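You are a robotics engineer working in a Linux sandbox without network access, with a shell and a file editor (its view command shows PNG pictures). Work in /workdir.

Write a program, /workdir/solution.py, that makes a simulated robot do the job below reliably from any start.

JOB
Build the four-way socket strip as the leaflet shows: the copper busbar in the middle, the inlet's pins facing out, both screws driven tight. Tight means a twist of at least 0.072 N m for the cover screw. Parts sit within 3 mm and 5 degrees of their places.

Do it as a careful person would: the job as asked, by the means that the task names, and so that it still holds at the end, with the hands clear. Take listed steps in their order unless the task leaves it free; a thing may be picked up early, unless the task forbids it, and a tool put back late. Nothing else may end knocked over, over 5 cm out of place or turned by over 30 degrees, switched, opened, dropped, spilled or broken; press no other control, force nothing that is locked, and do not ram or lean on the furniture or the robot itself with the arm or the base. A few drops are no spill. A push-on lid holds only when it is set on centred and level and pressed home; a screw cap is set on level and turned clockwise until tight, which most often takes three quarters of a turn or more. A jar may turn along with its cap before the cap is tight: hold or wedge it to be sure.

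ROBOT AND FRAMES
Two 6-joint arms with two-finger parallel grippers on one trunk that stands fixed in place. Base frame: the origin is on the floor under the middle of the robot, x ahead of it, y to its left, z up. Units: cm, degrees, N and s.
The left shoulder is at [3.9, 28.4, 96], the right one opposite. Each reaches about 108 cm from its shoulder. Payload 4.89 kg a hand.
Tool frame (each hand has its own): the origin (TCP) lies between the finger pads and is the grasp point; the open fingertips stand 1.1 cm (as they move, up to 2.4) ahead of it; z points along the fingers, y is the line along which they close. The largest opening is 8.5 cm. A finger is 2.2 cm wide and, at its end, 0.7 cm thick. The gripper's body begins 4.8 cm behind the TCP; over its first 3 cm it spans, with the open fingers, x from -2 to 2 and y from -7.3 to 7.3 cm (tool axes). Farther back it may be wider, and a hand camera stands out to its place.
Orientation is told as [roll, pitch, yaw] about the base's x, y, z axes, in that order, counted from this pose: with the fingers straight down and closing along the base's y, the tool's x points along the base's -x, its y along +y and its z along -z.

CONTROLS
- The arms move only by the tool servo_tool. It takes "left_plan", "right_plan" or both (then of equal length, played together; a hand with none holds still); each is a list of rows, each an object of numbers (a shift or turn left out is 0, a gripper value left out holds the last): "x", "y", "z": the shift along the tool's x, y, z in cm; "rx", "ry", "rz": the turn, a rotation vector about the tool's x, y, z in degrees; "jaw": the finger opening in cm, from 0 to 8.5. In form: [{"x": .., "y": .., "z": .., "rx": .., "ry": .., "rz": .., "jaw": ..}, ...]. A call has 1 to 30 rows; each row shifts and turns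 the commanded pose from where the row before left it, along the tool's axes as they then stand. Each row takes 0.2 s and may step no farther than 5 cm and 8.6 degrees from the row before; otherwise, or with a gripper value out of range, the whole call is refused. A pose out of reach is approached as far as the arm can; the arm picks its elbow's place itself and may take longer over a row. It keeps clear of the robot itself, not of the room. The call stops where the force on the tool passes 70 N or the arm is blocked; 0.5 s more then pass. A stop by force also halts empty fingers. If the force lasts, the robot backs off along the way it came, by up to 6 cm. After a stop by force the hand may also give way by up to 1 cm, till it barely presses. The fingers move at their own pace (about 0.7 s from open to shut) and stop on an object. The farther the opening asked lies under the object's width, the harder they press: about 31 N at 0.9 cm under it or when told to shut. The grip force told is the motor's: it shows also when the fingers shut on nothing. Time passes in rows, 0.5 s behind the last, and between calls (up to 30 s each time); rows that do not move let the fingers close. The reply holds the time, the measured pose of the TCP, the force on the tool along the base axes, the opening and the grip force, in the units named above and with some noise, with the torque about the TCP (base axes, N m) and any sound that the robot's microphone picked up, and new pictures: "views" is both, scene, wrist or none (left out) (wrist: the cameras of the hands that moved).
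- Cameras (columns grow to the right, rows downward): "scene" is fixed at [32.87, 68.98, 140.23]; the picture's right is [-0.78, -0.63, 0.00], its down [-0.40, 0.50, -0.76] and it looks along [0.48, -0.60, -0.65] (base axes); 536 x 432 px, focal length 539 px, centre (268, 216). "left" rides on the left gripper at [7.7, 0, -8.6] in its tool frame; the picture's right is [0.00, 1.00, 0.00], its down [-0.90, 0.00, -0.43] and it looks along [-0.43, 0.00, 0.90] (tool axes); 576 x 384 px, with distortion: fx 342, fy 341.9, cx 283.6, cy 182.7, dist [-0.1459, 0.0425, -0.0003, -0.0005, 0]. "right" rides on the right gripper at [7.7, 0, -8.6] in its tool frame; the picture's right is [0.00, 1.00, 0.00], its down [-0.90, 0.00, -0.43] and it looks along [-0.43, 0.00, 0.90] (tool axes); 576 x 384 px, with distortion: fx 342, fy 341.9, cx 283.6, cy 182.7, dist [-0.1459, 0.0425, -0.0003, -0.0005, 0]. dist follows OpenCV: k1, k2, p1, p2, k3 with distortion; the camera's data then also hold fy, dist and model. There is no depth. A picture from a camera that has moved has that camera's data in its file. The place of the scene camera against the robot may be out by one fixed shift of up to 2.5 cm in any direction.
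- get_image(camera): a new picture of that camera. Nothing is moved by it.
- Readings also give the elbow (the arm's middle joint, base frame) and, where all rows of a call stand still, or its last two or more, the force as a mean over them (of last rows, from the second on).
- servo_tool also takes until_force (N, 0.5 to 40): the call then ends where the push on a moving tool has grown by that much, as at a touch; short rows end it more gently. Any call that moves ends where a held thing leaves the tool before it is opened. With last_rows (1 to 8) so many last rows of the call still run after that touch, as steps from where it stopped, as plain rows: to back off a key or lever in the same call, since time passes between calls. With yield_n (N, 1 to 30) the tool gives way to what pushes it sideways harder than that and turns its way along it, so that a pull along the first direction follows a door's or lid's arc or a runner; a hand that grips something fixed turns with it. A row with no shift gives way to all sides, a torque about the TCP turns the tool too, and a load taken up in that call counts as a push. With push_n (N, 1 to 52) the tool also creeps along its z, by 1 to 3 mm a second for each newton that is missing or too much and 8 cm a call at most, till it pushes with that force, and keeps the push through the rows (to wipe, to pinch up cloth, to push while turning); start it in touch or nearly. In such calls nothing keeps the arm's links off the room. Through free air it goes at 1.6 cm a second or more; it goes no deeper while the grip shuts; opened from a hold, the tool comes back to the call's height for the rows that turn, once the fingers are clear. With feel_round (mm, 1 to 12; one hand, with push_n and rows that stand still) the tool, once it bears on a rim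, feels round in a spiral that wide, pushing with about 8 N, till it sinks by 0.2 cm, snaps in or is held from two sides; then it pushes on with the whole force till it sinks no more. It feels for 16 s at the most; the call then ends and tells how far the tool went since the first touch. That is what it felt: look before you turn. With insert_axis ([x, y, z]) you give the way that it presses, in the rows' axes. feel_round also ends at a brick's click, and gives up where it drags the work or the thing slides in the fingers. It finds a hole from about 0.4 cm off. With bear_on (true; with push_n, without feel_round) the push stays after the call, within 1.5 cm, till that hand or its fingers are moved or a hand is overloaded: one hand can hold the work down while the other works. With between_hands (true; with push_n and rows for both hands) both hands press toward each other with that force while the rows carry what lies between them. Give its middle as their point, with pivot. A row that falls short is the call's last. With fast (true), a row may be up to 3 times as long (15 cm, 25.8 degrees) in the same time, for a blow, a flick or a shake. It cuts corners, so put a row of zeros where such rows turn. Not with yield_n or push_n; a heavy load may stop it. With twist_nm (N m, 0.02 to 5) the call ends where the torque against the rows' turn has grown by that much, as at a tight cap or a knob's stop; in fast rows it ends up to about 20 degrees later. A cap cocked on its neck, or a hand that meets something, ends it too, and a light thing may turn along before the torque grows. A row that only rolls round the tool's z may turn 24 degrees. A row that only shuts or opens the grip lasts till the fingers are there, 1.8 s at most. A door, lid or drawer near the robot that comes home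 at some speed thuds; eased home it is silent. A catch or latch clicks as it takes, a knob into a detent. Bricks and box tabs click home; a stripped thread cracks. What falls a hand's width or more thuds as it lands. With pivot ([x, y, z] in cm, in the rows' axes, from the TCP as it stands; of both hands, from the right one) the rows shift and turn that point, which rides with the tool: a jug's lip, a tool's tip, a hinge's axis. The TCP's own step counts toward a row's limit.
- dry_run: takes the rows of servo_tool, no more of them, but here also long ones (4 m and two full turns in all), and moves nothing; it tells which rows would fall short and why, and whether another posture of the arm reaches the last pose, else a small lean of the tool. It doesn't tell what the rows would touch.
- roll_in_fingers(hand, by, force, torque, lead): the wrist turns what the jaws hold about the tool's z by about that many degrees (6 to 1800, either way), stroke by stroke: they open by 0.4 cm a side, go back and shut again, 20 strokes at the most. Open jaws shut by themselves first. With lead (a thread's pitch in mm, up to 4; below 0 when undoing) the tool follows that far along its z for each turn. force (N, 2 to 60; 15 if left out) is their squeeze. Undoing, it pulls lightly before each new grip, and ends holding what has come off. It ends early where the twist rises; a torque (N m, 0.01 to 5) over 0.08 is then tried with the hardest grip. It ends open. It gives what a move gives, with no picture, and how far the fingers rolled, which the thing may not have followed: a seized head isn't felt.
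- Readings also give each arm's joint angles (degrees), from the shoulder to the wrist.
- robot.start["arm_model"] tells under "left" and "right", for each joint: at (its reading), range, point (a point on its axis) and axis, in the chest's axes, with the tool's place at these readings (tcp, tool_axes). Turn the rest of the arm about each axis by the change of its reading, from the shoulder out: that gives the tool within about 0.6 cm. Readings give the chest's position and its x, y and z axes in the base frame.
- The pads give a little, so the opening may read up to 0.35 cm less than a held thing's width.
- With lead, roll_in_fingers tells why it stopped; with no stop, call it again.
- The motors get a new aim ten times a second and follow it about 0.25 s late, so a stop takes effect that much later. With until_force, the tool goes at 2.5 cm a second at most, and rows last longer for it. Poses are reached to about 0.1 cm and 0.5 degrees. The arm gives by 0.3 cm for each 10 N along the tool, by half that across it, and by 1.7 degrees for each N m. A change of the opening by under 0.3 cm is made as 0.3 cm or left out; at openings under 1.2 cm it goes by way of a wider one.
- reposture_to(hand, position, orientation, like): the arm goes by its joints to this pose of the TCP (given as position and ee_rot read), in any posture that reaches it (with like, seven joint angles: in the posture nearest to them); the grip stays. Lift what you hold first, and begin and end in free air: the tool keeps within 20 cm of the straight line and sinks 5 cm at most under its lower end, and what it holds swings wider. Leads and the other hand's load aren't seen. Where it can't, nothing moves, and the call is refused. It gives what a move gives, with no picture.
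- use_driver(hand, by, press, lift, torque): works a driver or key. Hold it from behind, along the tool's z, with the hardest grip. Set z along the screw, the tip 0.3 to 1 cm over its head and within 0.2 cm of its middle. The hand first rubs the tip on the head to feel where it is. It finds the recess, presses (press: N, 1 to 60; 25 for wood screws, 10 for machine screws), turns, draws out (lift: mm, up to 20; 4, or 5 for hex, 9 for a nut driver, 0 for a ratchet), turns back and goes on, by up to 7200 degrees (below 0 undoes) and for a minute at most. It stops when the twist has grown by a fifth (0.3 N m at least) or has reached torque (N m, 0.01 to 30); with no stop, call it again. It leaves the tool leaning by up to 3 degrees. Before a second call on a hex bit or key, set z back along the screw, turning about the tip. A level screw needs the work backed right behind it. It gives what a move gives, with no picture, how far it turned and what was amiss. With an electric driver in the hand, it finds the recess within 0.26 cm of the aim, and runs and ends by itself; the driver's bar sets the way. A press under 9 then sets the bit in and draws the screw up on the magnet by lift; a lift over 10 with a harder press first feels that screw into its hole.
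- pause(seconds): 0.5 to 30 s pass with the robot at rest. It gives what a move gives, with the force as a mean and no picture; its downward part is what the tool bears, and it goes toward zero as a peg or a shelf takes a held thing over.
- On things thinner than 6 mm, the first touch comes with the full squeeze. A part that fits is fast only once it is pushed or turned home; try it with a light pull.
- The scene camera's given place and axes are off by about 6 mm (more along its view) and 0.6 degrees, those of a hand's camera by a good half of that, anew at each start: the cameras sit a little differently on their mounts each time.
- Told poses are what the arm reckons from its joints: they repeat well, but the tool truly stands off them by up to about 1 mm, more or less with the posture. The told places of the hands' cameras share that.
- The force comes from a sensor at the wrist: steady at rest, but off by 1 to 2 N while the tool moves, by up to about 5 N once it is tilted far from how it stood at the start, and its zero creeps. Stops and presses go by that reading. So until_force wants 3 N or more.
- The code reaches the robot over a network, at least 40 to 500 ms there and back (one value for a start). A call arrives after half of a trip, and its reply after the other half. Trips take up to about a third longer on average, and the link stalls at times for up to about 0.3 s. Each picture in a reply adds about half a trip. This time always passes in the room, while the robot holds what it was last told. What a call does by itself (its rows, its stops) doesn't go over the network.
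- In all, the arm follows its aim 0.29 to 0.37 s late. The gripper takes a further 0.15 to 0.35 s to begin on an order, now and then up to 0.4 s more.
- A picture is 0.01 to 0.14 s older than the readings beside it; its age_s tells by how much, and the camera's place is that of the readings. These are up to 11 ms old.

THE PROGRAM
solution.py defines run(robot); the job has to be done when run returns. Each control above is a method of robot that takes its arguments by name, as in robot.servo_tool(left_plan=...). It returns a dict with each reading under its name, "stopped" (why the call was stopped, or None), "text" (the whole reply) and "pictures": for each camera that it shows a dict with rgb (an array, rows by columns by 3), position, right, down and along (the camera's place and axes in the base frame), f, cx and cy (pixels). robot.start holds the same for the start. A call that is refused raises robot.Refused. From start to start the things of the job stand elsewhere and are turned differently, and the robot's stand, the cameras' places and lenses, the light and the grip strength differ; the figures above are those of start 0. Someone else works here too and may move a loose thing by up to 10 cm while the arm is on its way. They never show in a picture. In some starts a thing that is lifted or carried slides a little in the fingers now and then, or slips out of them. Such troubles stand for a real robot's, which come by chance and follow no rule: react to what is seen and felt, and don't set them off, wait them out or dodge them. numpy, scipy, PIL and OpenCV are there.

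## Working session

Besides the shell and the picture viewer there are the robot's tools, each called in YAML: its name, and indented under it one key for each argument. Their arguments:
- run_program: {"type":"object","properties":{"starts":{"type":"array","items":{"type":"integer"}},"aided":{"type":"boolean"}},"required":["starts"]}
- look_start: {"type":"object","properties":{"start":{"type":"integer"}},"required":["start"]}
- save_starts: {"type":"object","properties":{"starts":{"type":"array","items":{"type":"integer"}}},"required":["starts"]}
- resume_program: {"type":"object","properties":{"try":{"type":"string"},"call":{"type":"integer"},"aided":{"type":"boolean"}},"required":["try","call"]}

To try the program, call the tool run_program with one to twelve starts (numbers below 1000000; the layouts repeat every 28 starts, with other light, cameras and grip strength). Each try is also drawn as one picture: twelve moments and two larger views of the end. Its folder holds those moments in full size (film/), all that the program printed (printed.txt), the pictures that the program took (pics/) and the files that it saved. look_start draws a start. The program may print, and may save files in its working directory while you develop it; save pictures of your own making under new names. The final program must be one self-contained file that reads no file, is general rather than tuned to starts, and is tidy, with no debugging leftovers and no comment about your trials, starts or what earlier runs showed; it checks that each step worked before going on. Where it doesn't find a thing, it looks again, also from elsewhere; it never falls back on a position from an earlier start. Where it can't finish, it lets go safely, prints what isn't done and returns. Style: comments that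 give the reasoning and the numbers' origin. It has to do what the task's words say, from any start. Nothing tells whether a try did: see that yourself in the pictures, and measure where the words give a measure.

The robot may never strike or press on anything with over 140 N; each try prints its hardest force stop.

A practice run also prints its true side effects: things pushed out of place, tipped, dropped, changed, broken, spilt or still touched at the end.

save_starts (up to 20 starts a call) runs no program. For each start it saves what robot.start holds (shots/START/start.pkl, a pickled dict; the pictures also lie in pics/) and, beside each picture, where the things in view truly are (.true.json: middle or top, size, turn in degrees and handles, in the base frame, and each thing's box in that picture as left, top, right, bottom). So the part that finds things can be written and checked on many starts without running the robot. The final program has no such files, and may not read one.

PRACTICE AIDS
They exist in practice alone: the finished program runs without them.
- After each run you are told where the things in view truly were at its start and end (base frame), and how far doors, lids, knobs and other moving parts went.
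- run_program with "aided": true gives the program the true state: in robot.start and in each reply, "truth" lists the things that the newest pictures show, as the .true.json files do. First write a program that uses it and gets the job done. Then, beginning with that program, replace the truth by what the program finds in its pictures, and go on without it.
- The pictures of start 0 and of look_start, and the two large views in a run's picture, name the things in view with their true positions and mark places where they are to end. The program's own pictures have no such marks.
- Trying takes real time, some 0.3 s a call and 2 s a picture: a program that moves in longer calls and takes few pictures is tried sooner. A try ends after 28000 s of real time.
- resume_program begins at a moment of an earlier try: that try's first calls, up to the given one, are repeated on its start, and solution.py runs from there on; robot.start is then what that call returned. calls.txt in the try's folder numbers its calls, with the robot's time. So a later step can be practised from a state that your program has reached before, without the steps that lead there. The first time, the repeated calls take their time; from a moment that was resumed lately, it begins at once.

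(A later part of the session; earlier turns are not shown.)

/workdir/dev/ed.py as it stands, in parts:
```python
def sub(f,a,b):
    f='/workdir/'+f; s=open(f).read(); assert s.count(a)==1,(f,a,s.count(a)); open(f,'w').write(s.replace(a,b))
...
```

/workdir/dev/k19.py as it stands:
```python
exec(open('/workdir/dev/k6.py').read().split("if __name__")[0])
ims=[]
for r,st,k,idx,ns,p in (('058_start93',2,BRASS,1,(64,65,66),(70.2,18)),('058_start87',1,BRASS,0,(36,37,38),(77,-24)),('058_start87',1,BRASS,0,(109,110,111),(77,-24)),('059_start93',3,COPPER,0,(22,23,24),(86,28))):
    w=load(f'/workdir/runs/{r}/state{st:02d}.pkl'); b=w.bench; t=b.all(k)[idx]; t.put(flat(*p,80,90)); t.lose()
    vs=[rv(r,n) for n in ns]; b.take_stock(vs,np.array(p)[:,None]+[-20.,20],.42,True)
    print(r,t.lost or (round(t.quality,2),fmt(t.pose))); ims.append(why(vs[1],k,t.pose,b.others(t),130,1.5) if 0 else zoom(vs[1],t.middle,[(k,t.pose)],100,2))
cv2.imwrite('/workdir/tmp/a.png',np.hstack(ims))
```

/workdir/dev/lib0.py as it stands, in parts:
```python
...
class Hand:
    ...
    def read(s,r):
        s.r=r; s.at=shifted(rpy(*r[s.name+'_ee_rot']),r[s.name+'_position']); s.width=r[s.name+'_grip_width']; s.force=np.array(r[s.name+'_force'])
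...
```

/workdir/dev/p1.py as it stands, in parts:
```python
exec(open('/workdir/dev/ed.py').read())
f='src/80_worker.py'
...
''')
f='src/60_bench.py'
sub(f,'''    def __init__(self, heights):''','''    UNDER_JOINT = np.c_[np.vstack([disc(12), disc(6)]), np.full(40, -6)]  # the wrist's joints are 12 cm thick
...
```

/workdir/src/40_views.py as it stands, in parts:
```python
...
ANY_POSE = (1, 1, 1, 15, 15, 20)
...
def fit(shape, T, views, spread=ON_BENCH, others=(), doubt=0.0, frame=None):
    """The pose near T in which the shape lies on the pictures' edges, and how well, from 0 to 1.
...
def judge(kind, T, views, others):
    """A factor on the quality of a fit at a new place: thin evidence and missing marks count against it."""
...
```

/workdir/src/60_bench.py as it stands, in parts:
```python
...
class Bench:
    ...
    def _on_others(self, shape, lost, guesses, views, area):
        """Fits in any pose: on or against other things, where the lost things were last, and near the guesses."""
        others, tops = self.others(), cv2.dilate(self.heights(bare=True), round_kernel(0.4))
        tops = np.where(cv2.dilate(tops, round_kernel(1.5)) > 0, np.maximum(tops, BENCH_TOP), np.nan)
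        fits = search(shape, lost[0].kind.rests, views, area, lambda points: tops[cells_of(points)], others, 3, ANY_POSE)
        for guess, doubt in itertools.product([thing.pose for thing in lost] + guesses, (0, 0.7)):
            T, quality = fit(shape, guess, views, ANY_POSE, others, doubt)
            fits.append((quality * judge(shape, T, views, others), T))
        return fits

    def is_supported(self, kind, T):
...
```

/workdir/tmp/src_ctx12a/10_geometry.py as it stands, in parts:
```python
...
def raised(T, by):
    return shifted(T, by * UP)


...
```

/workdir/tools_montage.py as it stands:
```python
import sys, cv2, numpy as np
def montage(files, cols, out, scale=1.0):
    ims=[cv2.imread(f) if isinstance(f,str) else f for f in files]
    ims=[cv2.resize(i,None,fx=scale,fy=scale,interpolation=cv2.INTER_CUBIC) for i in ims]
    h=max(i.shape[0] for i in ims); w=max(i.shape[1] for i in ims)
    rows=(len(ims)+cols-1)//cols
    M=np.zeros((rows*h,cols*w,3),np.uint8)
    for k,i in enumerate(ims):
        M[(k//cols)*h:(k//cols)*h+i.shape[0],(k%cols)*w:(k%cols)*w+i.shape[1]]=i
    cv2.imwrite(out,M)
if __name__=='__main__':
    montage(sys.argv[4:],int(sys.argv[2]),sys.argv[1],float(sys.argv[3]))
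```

```bash
cd /workdir; cat src/80_worker.py
```

```text
# ---------------------------------------------------------------------------------------------
# Looking, taking and setting down
# ---------------------------------------------------------------------------------------------

EASY_REACH = 84  # from a shoulder, over the bench; upright fingers reach 90, and leaning ones 106
SLIGHT_TURNS = np.array([0, -12, 12, -24, 24])
HEADROOM = 3.0  # under what is carried: it may slide down in the fingers by the length that they hold
MEETING_PLACE = (68, 0, BENCH_TOP + 14)  # of the hands: between them, and well inside the bench's edge


class Worker:
    """What the two hands can do on the bench. One works at a time, while the other is parked."""

    def __init__(self, robot):
        self.robot, self.bench = robot, Bench()
        self.hands = [Hand(robot, "left"), Hand(robot, "right")]
        self.vain_searches = 0

    def travel(self, hand, goal, jaw=None):
        """Takes the hand from a pose above the things to another, as low as there is room."""
        for other in self.hands:
            if other is not hand and other.is_out and goal is not hand.park and not self.bench.carried_by(other):
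                self.travel(other, other.park)
        load = self.bench.carried_by(hand)
        obstacles, start = self.bench.obstacles(*self.hands), hand.pose
        carried = np.vstack([np.empty((0, 3))] + [apply(inverse(start) @ t.pose, t.kind.points[::3]) for t in load])
        (yaw, tilt), (end_yaw, end_tilt) = yaw_and_tilt(start), yaw_and_tilt(goal)
        short = wrap(end_yaw - yaw)
        for height, turn in itertools.product(BENCH_TOP + np.arange(8, 44, 4), (short, short - math.copysign(360, short))):
            stations = np.array([[*start[:3, 3], yaw, tilt], [*start[:2, 3], max(start[2, 3], height), yaw, tilt],
                                 [*goal[:2, 3], max(goal[2, 3], height), yaw + turn, end_tilt],
                                 [*goal[:3, 3], yaw + turn, end_tilt]])
            legs = []
            for a, b in zip(stations, stations[1:]):
                count = math.ceil(max(length((b - a)[:3]) / 3.2, length((b - a)[3:]) / 6.5))
                legs.append([hand.within_reach(tool_pose(s[:3], *s[3:])) for s in np.linspace(a, b, count + 1)[1:]])
            rolls = [hand.posture(T)[1] for T in [start] + sum(legs, [])]
            limit = max(hand.ROLL_LIMIT, abs(rolls[0])) + 3
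            if (np.abs(np.diff(rolls, append=rolls[-1])) < 90).all() and max(map(abs, rolls)) < limit and all(
                    obstacles.admit(hand, T, opening, 1.5, 1.0) and obstacles.clear_of(apply(T, carried), 1.5, HEADROOM)
                    for T in legs[1] for opening in {hand.opening, jaw or hand.opening}):
                hand.go(*sum(legs, [])[:-1], goal, step=4.5, jaw=jaw)
                return
        raise Setback("there is no free way for the hand")

    def viewpoints(self, hand, point, distance):
        """Poses from which the hand's camera looks at a point."""
        obstacles = self.bench.obstacles()
        for yaw, tilt in itertools.product(range(-180, 180, 30), (0, -20, 20, 40)):
            T = tool_pose((0, 0, 0), yaw, tilt)
            T = shifted(T, point - apply(T @ hand.mount, distance * UP))
            if hand.reaches(T, 2) and obstacles.admit(hand, T, 8.5, 1.5, 2.5):
                yield T

    def look_round(self, point, count, distance, hands=None):
        """Views of a point from sides as different as can be reached."""
        for distance in distance + np.arange(0, 30, 5):
            poses, hand = max((([*self.viewpoints(hand, point, distance)], hand) for hand in hands or self.hands),
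                              key=lambda found: len(found[0]) + 5 * found[1].is_out)
            if len(poses) >= 2 * count:
                break
        chosen = []
        for _ in range(min(count, len(poses))):
            chosen.append(max(poses, key=lambda T: min([length(rotvec(inverse(T) @ other)) for other in chosen] + [100])
                              - 0.1 * length(rotvec(inverse(T) @ hand.pose))))
        chosen.sort(key=lambda T: hand.posture(T)[1] * (1 if hand.posture(hand.pose)[1] < 0 else -1))
        views = []
        for T in chosen:
            self.travel(hand, T, jaw=8.5)
            views.append(hand.look())
        return views

    def overview(self, aside=0):
        """Views of the whole bench from 30 cm above it, four from each hand."""
        views = []
        for hand in self.hands:
            outer, inner = (36, 10) if hand.side > 0 else (-44, -16)
            for x, y, tilt in ((61, outer, 0), (61, inner, 0), (81, inner, -6), (81, outer, -6)):
                T = tool_pose((x - abs(aside) / 3, y + aside, BENCH_TOP + 30), -aside, tilt)
                self.travel(hand, hand.within_reach(T), jaw=8.5)
                views.append(hand.look())
        return views

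    def look_for(self, things, least):
        """Seeks each thing from close by, around the place where it was last."""
        for thing in things:
            thing.lose()
            middle = np.r_[np.clip(thing.middle[:2], *WORK_AREA.T), BENCH_TOP]
            views = self.look_round(middle, 3, 22 + thing.kind.radius / 2)
            self.bench.review(views)
            area = middle[:2, None] + np.array([-1, 1]) * (STRAYING + 3 + thing.kind.radius)
            self.bench.take_stock(views, area, least, fallen=True)
            self.note("looked for", thing.kind.name, least, thing.lost or (_f(thing.quality), _f(thing.pose)), [t.kind.name for t in self.bench.lost])  # DEV

    def search_bench(self):
        """Seeks the lost things all over the bench, from other places each time."""
        for aside in (0, 10, -10):
            sought = self.bench.lost
            if sought:
                self.bench.take_stock(self.overview(aside), fallen=True)
                self.look_for([thing for thing in sought if not thing.lost], 0.3)
        self.bench.stock = [thing for thing in self.bench.stock if not (thing.lost and thing.kind in (RACK, SCREW_BLOCK))]
        if self.bench.lost:
            self.vain_searches += 1
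            raise Setback(f"the {self.bench.lost[0].kind.name} is nowhere to be seen")

    def find_lost(self):
        self.look_for(self.bench.lost, 0.42)
        self.search_bench()

    def confirm(self, thing, views):
        """Corrects a thing's pose by these views, and tells whether it still is about where it was."""
        kind, before, others = thing.kind, thing.pose, self.bench.others(thing)
        start = right_way_round(kind, before, views, others)
        fits = [fit(self.bench.shape_of(thing), start, views, ON_BENCH, others, doubt) for doubt in (0, 0.7)]
        T, quality = max(fits, key=lambda found: found[1] - 0.1 * length((found[0] - start)[:3, 3]))
        self.note("confirm", kind.name, quality, inverse(before) @ T, *[f[1] for f in fits])  # DEV
        if quality < 0.3:
            thing.lose()
            raise Setback(f"the {kind.name} is no longer where it was")
        if kind is LENS and T[2, 2] > 0.9:  # it is round, so its yaw means nothing
            T = T @ flat(0, 0, 0, yaw_of(before) - yaw_of(T))
        thing.put(right_way_round(kind, T, views, others))
        return length((T - before)[:3, 3]) < 0.8 and length(rotvec(inverse(before) @ thing.pose)) < 12

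    def take(self, thing, grasp, lift=True):
        """Picks a thing up, unless a last look shows it elsewhere. Tells whether it did."""
        hand = grasp.hand
        self.travel(hand, hand.within_reach(raised(thing.pose @ grasp.tool, 7)), jaw=grasp.opening)
        if not self.confirm(thing.root, [hand.look()]):
            return False
        target = thing.pose @ grasp.tool
        on_mat = apply(target, hand_points(round(grasp.width, 1)))[:, 2].min() < BENCH_TOP + 0.1
        thing.missed_with.append(target)  # until it proves good
        hand.go(raised(target, 4.5))
        hand.lower(target, *((0.3, 0.1) if on_mat else (0, 0.2)))
        if hand.pose[2, 3] > target[2, 3] + 0.25:
            thing.root.lose()
            raise Setback(f"the fingers met something on the way to the {thing.kind.name}")
        hand.grip()
        if thing.first_taken_at is None:
            thing.first_taken_at = thing.pose
        # The jaws centre and square the thing; its other offsets stay as they were on the bench.
        miss = target[:3, :3].T @ ((target - hand.pose)[:3, 3] * (1, 1, not on_mat))
        thing.put(hand.pose @ pose(miss * (1, 0, 1)) @ grasp.held, hand)
        self.note("gripped", thing.kind.name, hand.opening, grasp.width, inverse(hand.pose) @ target)  # DEV
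        if lift:
            hand.rise(9 if thing.kind is DRIVER else 4.5)
        if not max(0.08, grasp.width - 0.35) < hand.opening < grasp.width + 0.6:
            raise Setback(f"the {thing.kind.name} is not in the jaws as it should be")
        thing.missed_with.clear()
        return True

    def fetch(self, thing, plan, hands):
        """Gets a thing into one of these hands with a grasp made by `plan`, moving it first if none suits."""
        for _ in range(7):
            grasp = plan()
            self.note("plan", thing.kind.name, grasp)  # DEV
            if not grasp:
                self.bring_near(thing.root, plan, hands)
            elif self.take(thing, grasp):
                return grasp
        raise Setback(f"the {thing.kind.name} could not be taken")

    def measure_held(self, thing, view):
        """Finds how a thing sits in the jaws. A slide down can be allowed for, but no other shift."""
        hand = thing.holder
        pads = hand.pose @ hand.pads
        T, quality = fit_in_jaws(thing.kind, thing.pose, view, self.bench.others(thing), pads)
        self.note("held", thing.kind.name, quality, inverse(pads) @ T @ inverse(thing.pose) @ pads)  # DEV
        across = (apply(T, thing.kind.middle) - thing.middle) @ pads[:3, :2]
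        if quality < 0.28 or (length(across) > 0.22 and thing.kind is not DRIVER):
            raise Setback(f"the {thing.kind.name} has shifted in the fingers")
        thing.put(T, hand)

    def let_go(self, thing, T, holder=None):
        hand = thing.holder
        hand.set_jaw(hand.opening + RELEASE)
        thing.put(T, holder)
        hand.rise(7)

    def set_down(self, thing, goal):
        hand, target = thing.holder, goal @ inverse(thing.local)
        self.travel(hand, hand.within_reach(raised(target, 4.5)))
        hand.lower(target, 0.8)
        self.note("set down", hand.pose[2, 3] - target[2, 3])  # DEV
        self.let_go(thing, goal)

    def open_places(self, thing, rest, hands, suits=lambda T: True):
        """Places for a thing with room around it, within easy reach of these hands if possible."""
        def beyond_reach(points):
            return 0.5 * sum(np.maximum(length(points.mean(2) - hand.shoulder[:2]) - EASY_REACH, 0) for hand in hands)

        yaws = yaw_of(thing.pose) + SLIGHT_TURNS if thing.kind in LOADED else range(0, 360, 30)
        places = []
        for enough in (3.5, 8, 14):  # a leaning hand needs room for its whole length
            places += [T for _, T in self.bench.free_places(thing, rest, yaws, beyond_reach, enough) if suits(T)]
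            if len(places) > (0 if thing.kind in LOADED else 3):
                break
        return places if thing.kind in LOADED else [alike for T in places for alike in thing.kind.alike(T)]

    def put_aside(self, thing):
        """Sets a held thing down on the bench in any way that it can lie; failing that, leaning toward one."""
        hand, obstacles = thing.holder, self.bench.obstacles(thing)
        for lean, rest in itertools.product((0, 30, -30), thing.kind.rests):
            for goal in self.open_places(thing, rest, [hand]):
                goal = turned(goal, lean * (goal @ inverse(thing.local))[:3, 1], apply(goal, thing.kind.middle))
                goal = raised(goal, BENCH_TOP - apply(goal, thing.kind.hull)[:, 2].min())
                there = goal @ inverse(thing.local)
                if hand.can_work_at(there) and obstacles.admit(hand, raised(there, 0.5), hand.opening + RELEASE, 0.3, 0):
                    return self.set_down(thing, goal)
        raise Setback(f"there is no place to put the {thing.kind.name} down")

    def can_slide(self, thing, grasp):
        obstacles = self.bench.obstacles(thing)
        return thing.kind in LOADED and all(
            obstacles.clear_of(apply(T, thing.kind.points), 0.3, 0)
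            and obstacles.admit(grasp.hand, T @ inverse(grasp.held), grasp.width, 0.3, 0.12)
            for T in on_the_way(thing.pose, grasp.goal, 20))

    def move(self, thing, goals):
        """Takes a thing to one of these poses on the bench; tells whether any grasp allows that."""
        for skews in ((0,), SKEWS) if goals else ():
            grasp = plan_grasp(self.bench, self.hands, thing, goals, ANY_TILT, skews)
            if not grasp:
                continue
            slides = self.can_slide(thing, grasp)
            tips_over = angle_between(thing.pose[2, :3], grasp.goal[2, :3]) > 30
            self.note("move", thing.kind.name, grasp, slides)  # DEV
            if not self.take(thing, grasp, lift=not slides):
                return True
            if slides:
                grasp.hand.go(grasp.goal @ inverse(thing.local), step=0.8)
                self.let_go(thing, grasp.goal)
            else:
                self.set_down(thing, grasp.goal)
            if tips_over:
                self.look_for([thing], 0.3)
                self.search_bench()
            return True
        return False

    def meeting(self, thing, taker):
        """Where a long thing, held by its side, can be taken by its top: the hands lean toward each other.

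        Gives the giver's pose, the taker's in the thing's frame, and the width that the taker grips.
        """
        giver, found = thing.holder, []
        for yaw, lean, flip, (frame, size) in itertools.product(range(0, 360, 20), (-45, 45), (0, 180), thing.kind.handles):
            T = flat(*MEETING_PLACE, yaw) @ pose(turn=lean * X) @ pose(-thing.kind.middle)
            grip = frame @ tool_pose((0, 0, tip_reach(size[1]) - 0.1 * size[2]), flip)
            poses = {giver: T @ inverse(thing.local), taker: T @ grip}
            if frame[2, 2] > 0.9 and all(hand.reaches(at, 5) and at[2, 2] < -0.5 and at[1, 2] * hand.side < -0.5
                                         for hand, at in poses.items()):
                giving, taking = (apply(at, hand_points(6.0)) for at in poses.values())
                if KDTree(giving).query(taking)[0].min() > 1.5:
                    effort = sum(abs(hand.posture(at)[1]) for hand, at in poses.items()) + 10 * abs(frame[0, 3])
                    found.append((effort, poses[giver], grip, size[1]))
        if not found:
            raise Setback(f"the hands cannot pass the {thing.kind.name} to each other")
        return min(found, key=lambda meeting: meeting[0])[1:]

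    def hand_over(self, thing):
        giver, kind = thing.holder, thing.kind
        taker = next(hand for hand in self.hands if hand is not giver)
        for last_try in (False, True):
            giving, grip, width = self.meeting(thing, taker)
            self.travel(giver, giving)
            self.travel(taker, thing.pose @ grip @ pose((0, 0, -14)), jaw=min(width + 3, 8.5))
            try:
                taker.back_off(-9)
                views = [taker.look()]
                T, quality = fit(kind, thing.pose, views, (0.3, 0.1, 0.3, 0.1, 8, 0.1), (), 0.7, giver.pose @ giver.pads)
                self.note("offered", quality, inverse(thing.pose) @ T, len(kind.marks) and mark_contrast(kind, T, views, ()))  # DEV
                thing.put(T if quality > 0.3 else thing.pose, giver)
                if len(kind.marks) and mark_contrast(kind, thing.pose, views, ()) < 0.25 and not last_try:
                    thing.put(thing.pose @ turned(np.eye(4), 180 * X, kind.middle), giver)  # that was its underside
                    continue
                taker.go(thing.pose @ grip, step=0.6)
                taker.grip()
                if taker.opening > 0.08:
                    thing.put(thing.pose, taker)
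                    return giver.set_jaw(giver.opening + 2)
            finally:
                (taker if thing.holder is giver else giver).back_off(14)
        raise Setback(f"the other hand missed the {kind.name}")

    def stand_up(self, thing):
        """Stands a thing that is too long for the jaws up from its side; tells whether any grasp allows that."""
        grasp = plan_grasp(self.bench, self.hands, thing, [raised(thing.pose, 8)], UPRIGHT)
        if grasp and self.take(thing, grasp):
            self.hand_over(thing)
            self.put_aside(thing)
            self.look_for([thing], 0.3)
            self.search_bench()
        return grasp is not None

    def hooks(self, cover, thing, pull):
        """Poses of the hollow cover with its closed end behind a thing, from which it can be pulled that far."""
        out = min(((thing.middle - hand.shoulder)[:2] for hand in self.hands), key=length)
        with_it, without_it = self.bench.obstacles(cover), self.bench.obstacles(cover, thing)
        for turn in (0, -15, 15, -30, 30, -45, 45):
            heading = flat(*thing.middle[:2], BENCH_TOP, math.degrees(math.atan2(out[1], out[0])) + turn)
            behind = apply(inverse(heading) @ thing.pose, thing.kind.hull)[:, 0].max() + 1
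            for height in (0, 0.8, 1.5):  # the cover slopes by 15 degrees, so that only this end is low
                hook = heading @ pose((behind, 0, height), 15 * Y) @ pose(-COVER.hull[:, 0].max() * X)
                edges = apply(hook, COVER.points)
                if with_it.clear_of(edges, 0.3, 0) and all(without_it.clear_of(edges - way * heading[:3, 0], 0.3, 0)
                                                           for way in range(pull + 1)):
                    yield hook
                    break

    def rake_in(self, thing):
        """Draws a thing that is out of reach nearer with the cover; tells whether there is a way to."""
        def back(hook):
            return -unit(hook[:3, 0] * (1, 1, 0))

        def allows(hand, there, hook):
            return all(obstacles.admit(hand, shifted(there, way * back(hook)), 6, 0.3, 1) for way in range(pull, 0, -4))

        cover = self.bench.all(COVER)[0]
        pull = next((pull for pull in (14, 10, 6) if [*self.hooks(cover, thing, pull)]), 0)
        if cover.holder or thing is cover or not pull:
            return False
        hooks, obstacles = [*self.hooks(cover, thing, pull)], self.bench.obstacles(cover, thing)
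        hand, *_, hook = self.fetch(cover, lambda: plan_grasp(self.bench, self.hands, cover, hooks, allows=allows), self.hands)
        self.travel(hand, shifted(hook @ inverse(cover.local), 7 * UP + 3 * back(hook)))
        self.measure_held(cover, hand.look())
        hooked = hook @ inverse(cover.local)
        hand.descend(raised(hooked, 4.5), hooked)
        self.note("hooked", inverse(hooked) @ hand.pose, hand.force, pull)  # DEV
        hand.go(shifted(hooked, pull * back(hook)), step=0.8)
        thing.put(shifted(thing.pose, pull * back(hook)))
        hand.rise(7)
        self.put_aside(cover)
        self.look_for([thing], 0.3)
        self.search_bench()
        return True

    def bring_near(self, thing, plan, hands):
        """Moves a thing that is too far, hemmed in or tipped over to where `plan` finds a grasp.

        Failing that, it is turned onto a side, from which it may be stood up, or at least brought nearer.
        """
        def suits(goal):
            before = thing.pose
            thing.put(goal)
            grasp = plan()
            thing.put(before)
            return grasp is not None

        if thing.kind in (COPPER, BRASS, COVER) and abs(thing.pose[2, 2]) < 0.5 and self.stand_up(thing):
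            return
        usual, *tipped = thing.kind.rests
        if not (self.move(thing, self.open_places(thing, usual, hands, suits))
                or any(self.move(thing, self.open_places(thing, rest, hands)) for rest in tipped or [usual])
                or self.rake_in(thing)):
            thing.lose()
            raise Setback(f"no hand can take the {thing.kind.name} where it lies")
```

```bash
cd /workdir; cat dev/devtail.py; echo ------; cat dev/e21.py; echo -----; cat dev/k6.py | head -40; echo ----; cat dev/off.py | head -80
```

```text
# DEV ONLY
import pickle, traceback, copy
_LOG = open('log.txt', 'w'); _S = {'t': 0, 'pic': 0, 'call': 0}
def _f(a):
    if isinstance(a, Grasp):
        T = a.goal @ inverse(a.held)
        return f'{a.hand.name} tool{np.round(a.tool[:3,3],2).tolist()} open {a.opening:.1f} goal{np.round(T[:3,3],1).tolist()} yt{np.round(yaw_and_tilt(T)).tolist()}'
    if isinstance(a, np.ndarray) and a.shape == (4, 4):
        return '[' + ' '.join(f'{x:.2f}' for x in a[:3, 3]) + ' | ' + ' '.join(f'{x:.1f}' for x in rotvec(a)) + ']'
    if isinstance(a, np.ndarray): return str(np.round(a, 2).tolist())
    if isinstance(a, (float, np.floating)): return f'{a:.2f}'
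    return str(a)
def _note(self, *a):
    _LOG.write(f"{_S['t']:.0f}s c{_S['call']} p{_S['pic']} " + ' '.join(map(_f, a)) + '\n'); _LOG.flush()
Worker.note = _note
_hn = Hand.note; _SEEN = set()
def _hnote(self, r):
    _S['t'] = r['time_s']
    for t in r.get('truth') or ():
        if t['name'] not in _SEEN: _SEEN.add(t['name']); _note(None, 'TRUTH', {k: v for k, v in t.items() if k != 'box'})
    for l in r.get('text', '').split('\n'):
        if l and not l.startswith(('time_s', 'left_', 'right_', 'chest', 'stops so far')) and 'changed by as much as was asked' not in l and 'joints allow' not in l and _S['call']: _note(None, '   >>', l[:220])
    return _hn(self, r)
Hand.note = _hnote
_look = Hand.look
def _hlook(self):
    v = _look(self); _S['pic'] += 1
    pic = dict(v.picture); pic['rgb'] = cv2.imencode('.png', pic['rgb'])[1]
    pickle.dump(dict(pic=pic, hand=self.name, opening=self.opening, mount=self.mount, pose=self.pose,
                     things=[(t.kind.name, t.pose, isinstance(t.holder, Hand)) for t in _S['w'].bench.things]), open(f"v{_S['pic']:03d}.pkl", 'wb'))
    return v
Hand.look = _hlook
class _R:
    def __init__(s, r): s.r = r; s.start = r.start; s.Refused = r.Refused
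    def __getattr__(s, n):
        def f(**k):
            _S['call'] += 1
            return getattr(s.r, n)(**k)
        return f
_init = Worker.__init__
def _winit(self, robot): _S['w'] = self; _init(self, robot)
Worker.__init__ = _winit
def _save(w, n):
    T = w._all; idx = lambda h: h.name if isinstance(h, Hand) else T.index(h) if h else None
    pickle.dump(dict(things=[(t.kind.name, t.local, idx(t.holder), t.lost, t in w.bench.stock) for t in T], on_mat=np.packbits(w.bench.on_mat), clutter=w.bench.clutter[::5, ::5].copy(),
        hands=[(h.mount, h.pads, h.pose, h.opening) for h in w.hands], home=[t.first_taken_at for t in T], dh=w.driving_hand.name, S={k: v for k, v in _S.items() if k != 'w'}), open(f'state{n:02d}.pkl', 'wb'))
def _load(w, f):
    d = pickle.load(open(f, 'rb')); K = {k.name: k for k in globals().values() if isinstance(k, Kind)}; T = w._all
    for t, (n, l, h, lost, _) in zip(T, d['things']): t.kind, t.local, t.lost, t.holder = K[n], l, lost, None if h is None else T[h] if isinstance(h, int) else w.hands[h == 'right']
    w.bench.stock = [t for t, x in zip(T, d['things']) if x[4]]
    w.bench.on_mat = np.unpackbits(d['on_mat']).reshape(w.bench.on_mat.shape) > 0; w.bench.clutter = np.kron(d['clutter'], np.ones((5, 5), np.float32))
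    for h, x in zip(w.hands, d['hands']): h.mount, h.pads, h.pose, h.opening = x
    w.driving_hand = w.hands[d['dh'] == 'right']
    for t, x in zip(T, d['home']): t.first_taken_at = x
    _S.update(d['S'])
RESUME = None
STOP = 99
SKIP = ()
if SKIP: Assembly.check_parts = lambda self: None
_steps = Assembly.steps
def _dsteps(self):
    first = 0; self._all = list(self.bench.stock); steps = _steps(self)
    if RESUME:
        _load(self, f'/workdir/runs/{RESUME[0]}/state{RESUME[1]:02d}.pkl'); first = RESUME[1]
    def wrap_(n, name, step):
        done = []
        def f():
            if n and not done: _save(self, n); self.note('=== step', n); done.append(1)
            step()
        return name, f
    return [wrap_(n, *s) for n, s in enumerate(steps) if first <= n < STOP and n not in SKIP]
Assembly.steps = _dsteps
_hinit = Hand.__init__
def _hi(self, robot, name):
    if RESUME: robot.start = pickle.load(open('/workdir/shots/0/start.pkl', 'rb'))
    _hinit(self, robot, name)
Hand.__init__ = _hi
#EXP
_run = run
def run(robot):
    try: _run(_R(robot))
    except Exception:
        _note(None, traceback.format_exc()); print(traceback.format_exc()[-400:])
    print('end', _S['t'], _S['call'], _S['pic'])
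------
_ld=_load
def _load(w,f):
    _ld(w,f)
    r=w.robot.pause(seconds=.5)
    for h in w.hands: h.note(r)
    w.hands[1].rise(6)
    far=max(w.bench.all(SHUTTER),key=lambda t:t.middle[0]); w.look_for([far],.4)
-----
exec(open('/workdir/dev/off.py').read())
class Rb: start=_st; Refused=KeyError
def load(f):
    w=Assembly(Rb); w.note=lambda *a:None; T=list(w.bench.stock); d=pickle.load(open(f,'rb'))
    for t,(n,l,h,lost,_) in zip(T,d['things']): t.kind,t.local,t.lost,t.holder=KN[n],l,lost,None if h is None else T[h] if isinstance(h,int) else w.hands[h=='right']
    w.bench.stock=[t for t,x in zip(T,d['things']) if x[4]]
    w.bench.on_mat=np.unpackbits(d['on_mat']).reshape(w.bench.on_mat.shape)>0; w.bench.clutter=np.kron(d['clutter'],np.ones((5,5),np.float32))
    for h,x in zip(w.hands,d['hands']): h.mount,h.pads,h.pose,h.opening=x
    w.driving_hand=w.hands[d['dh']=='right']
    return w
if __name__=='__main__':
    w=load('/workdir/runs/050_start10/state18.pkl'); s=w.bench.all(SCREW)[0]
    for t in w.bench.stock:
        if length((t.middle-s.middle)[:2])<25: print(t.kind.name, fmt(t.pose))
    with_it, without_it = w.bench.obstacles(), w.bench.obstacles(s)
    for skews in ((0,),SKEWS):
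        for merit,tool,width,n in holds(s,ANY_TILT,skews):
            able=[h.name for h in w.hands if h.reaches(tool)]
            if able: print(round(merit,2),able,np.round(yaw_and_tilt(tool)),without_it.admit(w.hands[1],tool,width,.1,.12),[with_it.admit(w.hands[1],tool,width+k,.3,.12) for k in (.9,2,4)], end=' | ')
        print()
----
import sys,glob,pickle,json,time; sys.path.insert(0,'/workdir')
from tools_montage import montage
for f in sorted(glob.glob('/workdir/src/*.py')): exec(compile(open(f).read(),f,'exec'))
np.set_printoptions(suppress=True,precision=2,linewidth=200)
_st=pickle.load(open('/workdir/shots/0/start.pkl','rb'))
def told_camera(p): return framed(p['right'],p['down'],p['along'],p['position'])
class FH:
    def __init__(s,name,D=None,opening=8.5):
        s.name=name; s.opening=opening
        s.told_mount=inverse(shifted(FINGERS_DOWN,_st[name+'_position']))@told_camera(_st['pictures'][name]); s.mount=s.told_mount@(np.eye(4) if D is None else D)
    def view(s,pic): s.pose=told_camera(pic)@inverse(s.told_mount); return View(pic,s)
CALS=pickle.load(open('/workdir/tmp/cals.pkl','rb'))
def survey(s,cal=True):
    out=[]
    for h in ('left','right'):
        H=FH(h,CALS[s,h] if cal else None); out+=[H.view(pickle.load(open(f'/workdir/survey/{s}/{h}_{k}.pkl','rb'))['pic']) for k in range(4)]
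    return out
def truth(s): return json.load(open(f'/workdir/shots/{s}/pics/000_scene.true.json'))['things']
def fmt(T): return np.round(np.r_[T[:3,3],rotvec(T)],2).tolist()
def draw(v,items,scale=2,gamma=.7):
    im=cv2.resize(v.picture['rgb'][:,:,::-1],None,fx=scale,fy=scale,interpolation=cv2.INTER_CUBIC); im=np.clip(255*(im/255.)**gamma,0,255).astype(np.uint8)
    for shape,T in items:
        e=Edges(v,shape,T,[o for o in items if o[1] is not T])
        for u in v.pixels(apply(T,shape.points[e.index])): cv2.circle(im,tuple(int(round(a)) for a in ((u+.5)*scale-.5)*16),10,(0,255,255),-1,cv2.LINE_AA,4)
    return im
def crop(v,items,half=40,scale=3):
    u=v.pixels(apply(items[0][1],items[0][0].middle))*scale
    return cv2.getRectSubPix(draw(v,items,scale),(2*half*scale,2*half*scale),(float(u[0]),float(u[1])))
KN={k.name:k for k in list(globals().values()) if isinstance(k,Kind)}
def rv(run,n):
    d=pickle.load(open(glob.glob(f'/workdir/runs/{run}/v{n:03d}.pkl')[0],'rb')); pic=d['pic']; pic['rgb']=cv2.imdecode(pic['rgb'],1)
    H=FH(d['hand'],None,d['opening'])
    if 'pose' in d: H.pose,H.mount=d['pose'],d['mount']
    else: off=d.get('offset',np.eye(4)); H.pose=told_camera(pic)@inverse(d['mount'])@off; H.mount=inverse(off)@d['mount']@d['err']
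    v=View(pic,H); T=[(n,T,h) for n,T,h in d['things'] if n!='strip']+[(n,T@pose((0,0,z)),h) for k,T,h in d['things'] if k=='strip' for n,z in (('base',0),('cover',.7))]
    v.things=[(KN[n],T) for n,T,h in T]; v.held=[v.things[i] for i,t in enumerate(T) if t[2]]
    return v
def zoom(v,p,items,half=60,scale=3,gamma=.6):
    u=(v.pixels(np.array(p,float))+.5)*scale-.5
    return cv2.getRectSubPix(draw(v,items,scale,gamma),(2*half*scale,2*half*scale),(float(u[0]),float(u[1])))
def run_views(run,ns,cal=None):
    """views of a run with the mounts as they were after calibration"""
    st=pickle.load(open(sorted(glob.glob(f'/workdir/runs/{run}/state*.pkl'))[0],'rb')); vs=[rv(run,n) for n in ns]
    for v in vs: v.hand.mount=st['hands'][v.hand.name=='right'][0]
    return vs
def why(v,S,T,oth,half=80,scale=3,at=None):
    """overlay: red = edge not found, blue = paint wrong, green = fine"""
    e=Edges(v,S,T,oth); pts,rate,miss,sure=e.match(T,2); found=sure/(1+(miss/np.maximum(.9,.045*length(rate)))**4)
    im=draw(v,[],scale,.8)
    for u,f,p,o in zip(v.pixels(pts),found,e.painted,e.outline): cv2.circle(im,tuple(int(a) for a in (u+.5)*scale),1,(0,0,255) if f<.5 else (255,0,0) if o and p<.5 else (0,255,0),-1)
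    u=(v.pixels(apply(T,S.middle if at is None else at))+.5)*scale
    return cv2.getRectSubPix(im,(2*half*scale,2*half*scale),(float(u[0]),float(u[1])))
```

```bash
cd /workdir; sed -n 150,373p src/40_views.py
```

```text
def pose_rates(points, rate, frame):
    """Pixels per cm and per degree when the points shift and turn in the given frame."""
    turn = np.radians(np.cross(points - frame[:3, 3], rate))
    return np.hstack([rate @ frame[:3, :3], turn @ frame[:3, :3]])


def robust_step(rates, misses, sure, reach, spread, so_far, worth=150):
    """Least squares that discounts stray edges and holds the sum of the steps to `spread`."""
    stiffness = 1 / np.square(spread)
    sure = sure * min(1, worth / len(sure))  # neighbouring points err alike, so more tell no more
    step = np.zeros(len(spread))
    for _ in range(5):
        weight = sure / (1 + ((misses - rates @ step) / (0.25 * reach)) ** 2)
        step = np.linalg.solve(rates.T @ (rates * weight[:, None]) + np.diag(stiffness),
                               rates.T @ (weight * misses) - stiffness * so_far)
    return step


def fit(shape, T, views, spread=ON_BENCH, others=(), doubt=0.0, frame=None):
    """The pose near T in which the shape lies on the pictures' edges, and how well, from 0 to 1.

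    `doubt` is how many cm T may be off. `spread` is told in `frame`, or about the shape's middle.
    """
    frame = pose(apply(T, shape.middle)) if frame is None else frame
    rounds = [(doubt * share, True) for share in (1, 1, 0.6, 0.4) if doubt]
    rounds += [(0.15, False), (0.1, False), (0, False), (0, False)]
    so_far, edges = np.zeros(6), []
    for number, (slack, by_paint) in enumerate(rounds):
        if number % 2 == 0:
            edges = [e for e in (Edges(view, shape, T, others) for view in views) if len(e.index) > 8]
        if not edges:
            return T, 0.0
        reach = max(2, min(25, round(slack * max(e.pixels_per_cm for e in edges))))
        points, rate, misses, sure = map(np.concatenate, zip(*[e.match(T, reach, by_paint) for e in edges]))
        step = robust_step(pose_rates(points, rate, frame), misses, sure, reach, spread, so_far)
        T = frame @ pose(step[:3], step[3:]) @ inverse(frame) @ T
        frame = frame @ pose(step[:3])
        so_far += step
    outline = np.concatenate([e.outline for e in edges])
    found = sure / (1 + (misses / np.maximum(0.9, 0.045 * length(rate))) ** 4)
    painted = np.concatenate([e.painted for e in edges])
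    return T, float(np.average(np.where(outline, found * painted, found), weights=np.where(outline, 1, 0.5)))


def fit_in_jaws(shape, T, view, others, pads):
    """Like `fit` for a held thing. The `pads` square it, but it may be off along their x, or have slid down.

    Seen from so near, a dark thing's colours tell little, so it is judged by its edges alone, and
    most by those that a shift would have moved. One view hardly tells the two kinds of shift apart
    in a small thing, so a slide has to fit clearly better.
    """
    across, down = (0.1, 0.05, 0.01, 0.03, 0.05, 0.1), (0.01, 0.05, 0.1, 0.03, 0.05, 0.1)
    starts = [(x * X, across) for x in (0, -0.15, 0.15, -0.3, 0.3)]
    starts += [(z * UP, down) for z in np.arange(0.2, min(2.7, np.ptp(shape.hull[:, 2]) - 0.3), 0.2)]
    if shape is SCREW:  # its head is too short to be squared well, and a slide along its length does no harm
        starts = [(0 * X, (0.02, 0.05, 0.01, 0.03, 0.05, 3))]
    if shape is DRIVER:  # it is seen end on, so that a shift across would be taken for a slide along it
        pads, starts = T, [(-z * UP, (0.005, 0.005, 0.1, 0.01, 0.01, 3)) for z in np.arange(-0.4, 2.7, 0.2)]
    fits = [(0.0, T, 0.0)]
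    for shift, spread in starts:
        found, _ = fit(shape, shifted(T, pads[:3, :3] @ shift), [view], spread, others, frame=pads)
        edges = Edges(view, shape, found, others)
        if len(edges.index) > 8:
            _, rate, misses, sure = edges.match(found, 3)
            weights = np.abs(rate @ view.camera[:3, 1]) + 0.3 * length(rate)
            quality = np.average(sure * (np.abs(misses) < 1.5), weights=weights)
            x, _, z = np.abs((found - T)[:3, 3] @ pads[:3, :3])
            fits.append((quality - 0.5 * x - min(0.5 * z, 0.1), found, quality))
    return max(fits, key=lambda found: found[0])[1:]


def mark_contrast(kind, T, views, others):
    """How plainly a kind's marks show at T: about 0.1 if they are missing, over 0.4 if they are there."""
    contrasts, weights = [0.25], [0.5]  # what is told of marks that are out of sight
    for view in views:
        eye = apply(inverse(T), view.camera[:3, 3])
        facing = T @ flat(0, 0, 0, math.degrees(math.atan2(eye[1], eye[0]))) if kind is SCREW else T
        points = apply(facing, kind.marks)
        pixels = view.pixels(points)
        shades = view.shades_at(pixels)
        sharp = np.clip(length(pixels[:, 1] - pixels[:, 2]) / 2 - 2.5, 0, 1)  # the blur is about three pixels wide
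        contrasts += [*length(shades[:, 1:] - shades[:, :1]).min(1)]
        weights += [*sharp * view.shows(points[:, 0], [(kind, facing), *others])]
    return np.average(contrasts, weights=weights)


def find_head(hole, views):
    """Seeks a screw's head over a hole in the cover, as a circle that is darker than the white around it.

    Gives the middle of the head's underside in the hole's frame, and how plainly it shows, from 0 to 1.
    """
    places = np.mgrid[-0.9:0.91:0.06, -0.9:0.91:0.06, -0.2:1.6:0.06].reshape(3, -1).T
    circle, plain = disc(2, corners=24), 0
    for view in views:
        middles = view.pixels(apply(hole, places))[:, None]
        radius = 0.44 * view.picture["f"] / length((view.camera - hole)[:3, 3])
        inside, outside = (view.shades_at(middles + (radius + step) * circle).mean(2) for step in (-1.5, 1.5))
        plain += np.sqrt(np.clip((outside - inside) / 0.3, 0, 1)).mean(1) / len(views)
    return places[np.argmax(plain)], plain.max()


def right_way_round(kind, T, views, others):
    """T, or the pose with half a turn more on the bench if the marks show clearly better there."""
    other = turned(T, 180 * UP, apply(T, kind.middle))
    if len(kind.marks) and mark_contrast(kind, other, views, others) > mark_contrast(kind, T, views, others) + 0.1:
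        return other
    return T


def calibrate(hand, shape, T, views):
    """Corrects the camera's mount so that all views put the shape in one place.

    The arm errs by up to 1 mm with its posture, so each view may shift the shape by that much.
    Returns the place and the share of edges that agree to within a pixel.
    """
    spread = (1, 1, 0.001, 0.01, 0.01, 5) + (0.5, 0.5, 0.8, 0.6, 0.6, 0.6) + (0.15,) * 3 * len(views)
    so_far = np.zeros(len(spread))
    for reach, by_paint in [(25, True), (20, True), (12, True), (8, True), (5, False), (3, False)] + 3 * [(2, False)]:
        matches = []
        for view, own, shift in zip(views, np.eye(len(views)), so_far[12:].reshape(-1, 3)):
            edges = Edges(view, shape, shifted(T, shift))
            if len(edges.index) > 8:
                points, rate, misses, sure = edges.match(shifted(T, shift), reach, by_paint)
                rates = [pose_rates(points, rate, T), -pose_rates(points, rate, view.camera), np.kron(own, rate)]
                matches.append((np.hstack(rates), misses, sure))
        rates, misses, sure = map(np.concatenate, zip(*matches))
        step = robust_step(rates, misses, sure, reach, spread, so_far, 900)
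        T = T @ pose(step[:3], step[3:6])
        hand.mount = hand.mount @ pose(step[6:9], step[9:12])
        so_far += step
    return T, float(np.mean(sure * (np.abs(misses) < 1)))


def grid_over(area, cell):
    return np.stack(np.meshgrid(np.arange(*area[0], cell), np.arange(*area[1], cell), indexing="ij"), -1)


def paint_signs(views, points, paints, others):
    """Each view's sign of these paints at a grid of points; NaN where it shows `others` or nothing."""
    flat_points = points.reshape(-1, 3)
    signs = np.full((len(views), len(flat_points)), np.nan, np.float32)
    for sign, view in zip(signs, views):
        shown = view.shows(flat_points)
        pixels = view.pixels(flat_points[shown])
        covered = view.covered_by(others)[tuple(np.round(pixels[:, ::-1].T).astype(int))]
        sign[shown] = np.where(covered, np.nan, np.max([view.paint_at(pixels, paint) for paint in paints], axis=0))
    return signs.reshape(-1, *points.shape[:-1])


def likely_places(kind, rest, size, views, area, floor, others, count):
    """Poses at which the bench, seen from above, shows a patch of that size in that kind's paints.

    `floor` gives the height under points, and NaN where nothing can lie.
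    """
    cell = 0.2 if size.min() < 1.5 else 0.3 if size.min() < 5 else 0.5
    grid = grid_over(area, cell)
    level = apply(rest, kind.middle)[2] if kind is SCREW else apply(rest, kind.corners[0])[:, 2].max() - 0.1
    points = np.dstack([grid, np.nan_to_num(floor(grid)) + level])
    signs = paint_signs(views, points, kind.paints, others)
    # What lies at another height shows at other places from view to view, hence the least sign.
    mean = np.nansum(signs, 0) / np.maximum(np.isfinite(signs).sum(0), 1)
    patch = (mean + np.nan_to_num(np.fmin.reduce(signs))).astype(np.float32) / 2
    half = int(length(size) / 2 / cell) + 4
    offsets = cell * np.stack(np.mgrid[-half:half + 1, -half:half + 1], -1)
    yaws = np.linspace(0, 180, max(6, int(3 * size.max())), endpoint=False)
    answers = []
    for yaw in yaws:
        outside = (np.abs(offsets @ flat(0, 0, 0, yaw)[:2, :2]) - size / 2).max(2) / cell
        inner, rim = np.clip(0.5 - outside, 0, 1), (outside > 1) & (outside < 3.5)
        answers.append(cv2.filter2D(patch, -1, inner / inner.sum() - 0.7 * rim / rim.sum()))
    answer = np.max(answers, 0) * np.isfinite(floor(grid))
    if kind is SCREW:  # print on labels and on the leaflet looks like one, but has no mat or known thing around it
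        mat = np.nan_to_num(np.fmax.reduce(paint_signs(views, points, [PAINT_NUMBER["mat"]], others)), nan=1)
        around = cv2.blur(np.float32((mat > 0.3) | (floor(grid) > BENCH_TOP)), (21, 21))
        answer *= np.interp(around, (0.5, 0.85), (0, 1))
    places = []
    while len(places) < count and answer.max() > 0.08:
        peak = np.unravel_index(np.argmax(answer), answer.shape)
        places.append(flat(*grid[peak], floor(grid[peak]), yaws[np.argmax([a[peak] for a in answers])]))
        answer[(np.abs((grid - grid[peak]) @ places[-1][:2, :2]) < 0.6 * size + 0.6).all(2)] = 0
    return places


def mat_around(footprint, size, views, others):
    """The share of bare mat in what the views show closely around a footprint of that size."""
    ring = apply(footprint, [(*point, 0) for a, b, _ in sides(oblong(*size + 1.2)) for point in np.linspace(a, b, 6)])
    signs = [view.paint_at(view.pixels(ring), PAINT_NUMBER["mat"])[view.shows(ring, others)] for view in views]
    return np.mean(np.concatenate([[1.0], *signs]) > 0.08)


def judge(kind, T, views, others):
    """A factor on the quality of a fit at a new place: thin evidence and missing marks count against it."""
    shown = sum(view.shows(apply(T, kind.points[::7]), others).mean() for view in views)
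    factor = np.interp(shown, (0.3, 1, 2), (0.3, 0.9, 1))
    if len(kind.marks):
        contrasts = (0.25, 0.4, 0.5) if kind is SCREW else (0.1, 0.25, 0.4)
        factor *= np.interp(mark_contrast(kind, T, views, others), contrasts, (0.4, 0.9, 1))
    return factor


def search(kind, rests, views, area, floor, others, count, spread=ON_BENCH):
    """Fits of that kind at its `count` likeliest places for each way to lie, as (quality, pose).

    Unless it is sought on the bench only, just the things of its own colour are masked.
    """
    masked = [(other, T) for other, T in others if spread is ON_BENCH or set(other.paints) & set(kind.paints)]
    fits = []
    for rest in rests:
        patch = apply(rest, kind.patch)[:, :2]
        size, rest = np.ptp(patch, axis=0), shifted(rest, np.r_[-(patch.min(0) + patch.max(0)) / 2, 0])
        period = kind.period if abs(rest[2, 2]) > 0.9 else 360
        step = 180 if size.max() > 1.7 * size.min() else 45
        doubts = (0.8, 2.5) if size.min() > 4.9 else (0.8,)  # what stands in a large thing makes its patch lopsided
        for place in likely_places(kind, rest, size, views, area, floor, masked, count):
            near = sorted((view for view in views if view.shows(apply(place, [0.5 * UP]), others)[0]),
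                          key=lambda view: length(view.camera[:3, 3] - place[:3, 3]))[:3]
            for yaw, doubt in itertools.product(range(0, period, step), doubts):
                T, quality = fit(kind, place @ flat(0, 0, 0, yaw) @ rest, near, spread, others, doubt)
                if kind.name in (BASE.name, COVER.name) and quality:  # they are sought before the cameras agree
                    quality = np.mean([fit(kind, T, [view], ON_BENCH, others, 0.5)[1] for view in near])
                if kind is SCREW and spread is ON_BENCH:  # the edges of the leaflet and of labels look like one
                    quality *= np.interp(mat_around(T @ inverse(rest), size, near, [*others, (kind, T)]), (0.5, 0.85), (0.2, 1))
                fits.append((quality * judge(kind, T, near, others), T))
    return fits
```

```bash
cd /workdir; grep -n "=== step 1[789]\|=== step 2\|inspect cover\|drove\|>>\|head touched\|SETBACK" runs/058_start87/log.txt | tail -50 | cut -c1-260; echo; grep -n "=== step 17" -A22 runs/058_start89/log.txt | cut -c1-220 | tail -40; grep -n "cover" runs/058_start89/log.txt | cut -c1-200
```

```text
10:262s c80 p35    >> stopped in row 18 (right hand): the held thing left the tool; the commanded pose is now the measured one
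11:262s c80 p35 SETBACK stopped in row 18 (right hand): the held thing left the tool; the commanded pose is now the measured one
16:491s c160 p71 SETBACK the brass busbar is nowhere to be seen
25:740s c246 p108    >> stopped in row 7 (right hand): the held thing left the tool; the commanded pose is now the measured one
26:740s c246 p108 SETBACK stopped in row 7 (right hand): the held thing left the tool; the commanded pose is now the measured one
46:977s c332 p133 === step 2
226:1902s c693 p223 === step 17
248:2003s c731 p234 inspect cover 0.87 [0.00 0.00 0.05 | 0.3 0.1 -0.0] True 0.87 0.87
249:2003s c731 p234 === step 18
270:2110s c773 p241 === step 19
279:2158s c792 p243    >> stopped in row 7 (right hand): the held thing left the tool; the commanded pose is now the measured one
280:2158s c792 p243 SETBACK stopped in row 7 (right hand): the held thing left the tool; the commanded pose is now the measured one
309:2376s c877 p263 === step 20
315:2405s c888 p265 head touched 0.56
316:2477s c895 p265    >> turned: 521.0
317:2477s c895 p265 drove 521.00 0.98 2.23
318:2534s c896 p265    >> turned: 633.0
319:2534s c896 p265 drove 633.00 1.11 2.23
320:2585s c897 p265    >> turned: 624.0
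321:2585s c897 p265 drove 624.00 1.30 2.23
322:2600s c898 p265    >> turned: 171.0
323:2600s c898 p265    >> stopped: the twist has grown
324:2600s c898 p265 drove 171.00 0.78 2.23
325:2617s c899 p265    >> turned: 3.0
326:2617s c899 p265    >> stopped: the twist has grown
327:2617s c899 p265 drove 3.00 0.77 2.23
330:2630s c904 p266 head touched 0.10
331:2656s c911 p266    >> turned: 2.0
332:2656s c911 p266    >> stopped: the twist has grown
333:2656s c911 p266 drove 2.00 -0.01 2.23
334:2658s c912 p266 === step 21
337:2668s c916 p267 head touched 0.52
338:2740s c923 p267    >> turned: 471.0
339:2740s c923 p267 drove 471.00 0.77 2.23
340:2790s c924 p267    >> turned: 787.0
341:2790s c924 p267 drove 787.00 0.73 2.23
342:2843s c925 p267    >> turned: 910.0
343:2843s c925 p267 drove 910.00 0.46 2.23
344:2850s c926 p267    >> turned: 4.0
345:2850s c926 p267    >> stopped: the twist has grown
346:2850s c926 p267 drove 4.00 -0.06 2.23
347:2851s c927 p267 === step 22

196:1205s c444 p116 === step 17
197-1241s c458 p122 confirm base 0.59 [-0.02 0.00 -0.00 | 0.0 0.0 -0.0] 0.59 0.59
198-1241s c458 p122 inspect insert 0.73 [-0.02 -0.03 -0.05 | 0.1 1.0 0.3] True 0.73 0.73
199-1241s c458 p122 inspect insert 0.68 [-0.01 0.01 -0.07 | 0.7 0.2 -0.1] True 0.68 0.68
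200-1241s c458 p122 inspect insert 0.63 [0.00 0.01 -0.07 | 0.4 -0.3 0.1] True 0.62 0.63
201-1241s c458 p122 inspect insert 0.72 [-0.03 0.02 -0.08 | 0.3 0.8 -0.1] True 0.71 0.72
202-1241s c458 p122 inspect shutter 0.87 [0.03 -0.04 -0.04 | 0.1 0.2 0.5] True 0.87 0.87
203-1241s c458 p122 inspect shutter 0.89 [-0.02 0.03 -0.03 | 0.7 0.8 0.2] True 0.89 0.89
204-1241s c458 p122 inspect shutter 0.89 [0.05 0.01 -0.04 | -0.0 -1.7 -0.1] True 0.89 0.88
205-1241s c458 p122 inspect shutter 0.88 [-0.02 0.01 -0.06 | -0.0 1.4 0.1] True 0.88 0.88
206-1241s c458 p122 inspect surge block 0.62 [-0.05 -0.04 -0.03 | -0.4 1.1 0.6] True 0.62 0.62
207-1241s c458 p122 inspect cutout 0.64 [-0.01 0.01 -0.06 | 0.4 0.0 0.3] True 0.64 0.64
208-1241s c458 p122 inspect pilot lens 0.62 [-0.06 0.04 0.02 | -0.6 0.3 -7.3] True 0.62 0.62
209-1241s c458 p122 inspect inlet 0.79 [0.07 -0.02 -0.03 | 0.7 0.0 0.4] True 0.78 0.79
210-1241s c458 p122 inspect rocker 0.56 [0.07 -0.04 0.02 | -1.3 -0.8 0.4] True 0.55 0.56
211-1241s c458 p122 plan cover right tool[0.0, 0.0, 2.72] open 7.9 goal[70.8, -13.5, 77.4] yt[-121.0, 0.0]
212-1252s c460 p123 confirm cover 0.99 [-0.07 0.06 -0.00 | -0.0 0.0 0.1] 0.99 0.99
213-1260s c464 p123 gripped cover 5.88 5.90 [-0.04 0.05 0.01 | 0.1 0.0 -0.3]
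214-1266s c467 p124 held cover 0.94 [0.01 -0.02 0.01 | 0.0 -0.0 -0.2]
215-1266s c467 p124 confirm base 0.63 [-0.06 -0.04 -0.00 | -0.0 0.0 -0.2] 0.62 0.63
216-1282s c474 p124 settled [-0.01 -0.04 0.01 | 0.1 -0.3 -0.2]
217-1286s c475 p124 touch gap 0.22 [-0.04 -0.02 -0.22 | 0.0 -0.0 -0.0] [1.6, 0.4, 0.9]
218-1305s c483 p127 inspect cover 0.96 [0.05 0.01 0.12 | 0.0 0.6 0.3] True 0.96 0.96
211:1241s c458 p122 plan cover right tool[0.0, 0.0, 2.72] open 7.9 goal[70.8, -13.5, 77.4] yt[-121.0, 0.0]
212:1252s c460 p123 confirm cover 0.99 [-0.07 0.06 -0.00 | -0.0 0.0 0.1] 0.99 0.99
213:1260s c464 p123 gripped cover 5.88 5.90 [-0.04 0.05 0.01 | 0.1 0.0 -0.3]
214:1266s c467 p124 held cover 0.94 [0.01 -0.02 0.01 | 0.0 -0.0 -0.2]
218:1305s c483 p127 inspect cover 0.96 [0.05 0.01 0.12 | 0.0 0.6 0.3] True 0.96 0.96
```

```bash
cd /workdir; export OMP_NUM_THREADS=1 OPENBLAS_NUM_THREADS=1; cat > /tmp/e.py <<'E'
exec(open('/workdir/dev/ed.py').read())
sub('src/60_bench.py','''        for guess, doubt in itertools.product([thing.pose for thing in lost] + guesses, (0, 0.7)):
            T, quality = fit(shape, guess, views, ANY_POSE, others, doubt)
            fits.append((quality * judge(shape, T, views, others), T))
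        return fits
''','''
        def refit(guess, doubt):
            T, quality = fit(shape, guess, views, ANY_POSE, others, doubt)
            return quality * judge(shape, T, views, others), T

        fits += [refit(guess, doubt) for guess in [thing.pose for thing in lost] + guesses for doubt in (0, 0.7)]
        # What leans on another thing is higher than it was guessed to be, and may take two fits to get there.
        best = sorted(fits, key=lambda found: -found[0])[:3]
        return fits + [refit(raised(T, by), doubt) for _, T in best for by, doubt in ((0, 0), (0.5, 0.4))]
''')
E
cat dev/ed.py; python3 /tmp/e.py; time python3 dev/k19.py
```

```text
def sub(f,a,b):
    f='/workdir/'+f; s=open(f).read(); assert s.count(a)==1,(f,a,s.count(a)); open(f,'w').write(s.replace(a,b))
def between(f,a,b,new):
    f='/workdir/'+f; s=open(f).read(); assert s.count(a)==1,(f,a,s.count(a)); i=s.index(a); j=s.index(b,i+1) if b else len(s); open(f,'w').write(s[:i]+new+s[j:])
058_start93 (np.float64(0.53), [70.97, 15.64, 74.88, -59.84, -66.87, 67.14])
058_start87 (np.float64(0.5), [78.94, -27.06, 75.42, -80.46, -36.42, 38.83])
058_start87 (np.float64(0.5), [77.96, -26.31, 75.41, -78.85, -9.34, 11.3])
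059_start93 (np.float64(0.58), [86.02, 31.03, 74.03, 0.16, -116.29, 137.2])
real	0m18.381s
user	0m17.240s
sys	0m0.438s
```

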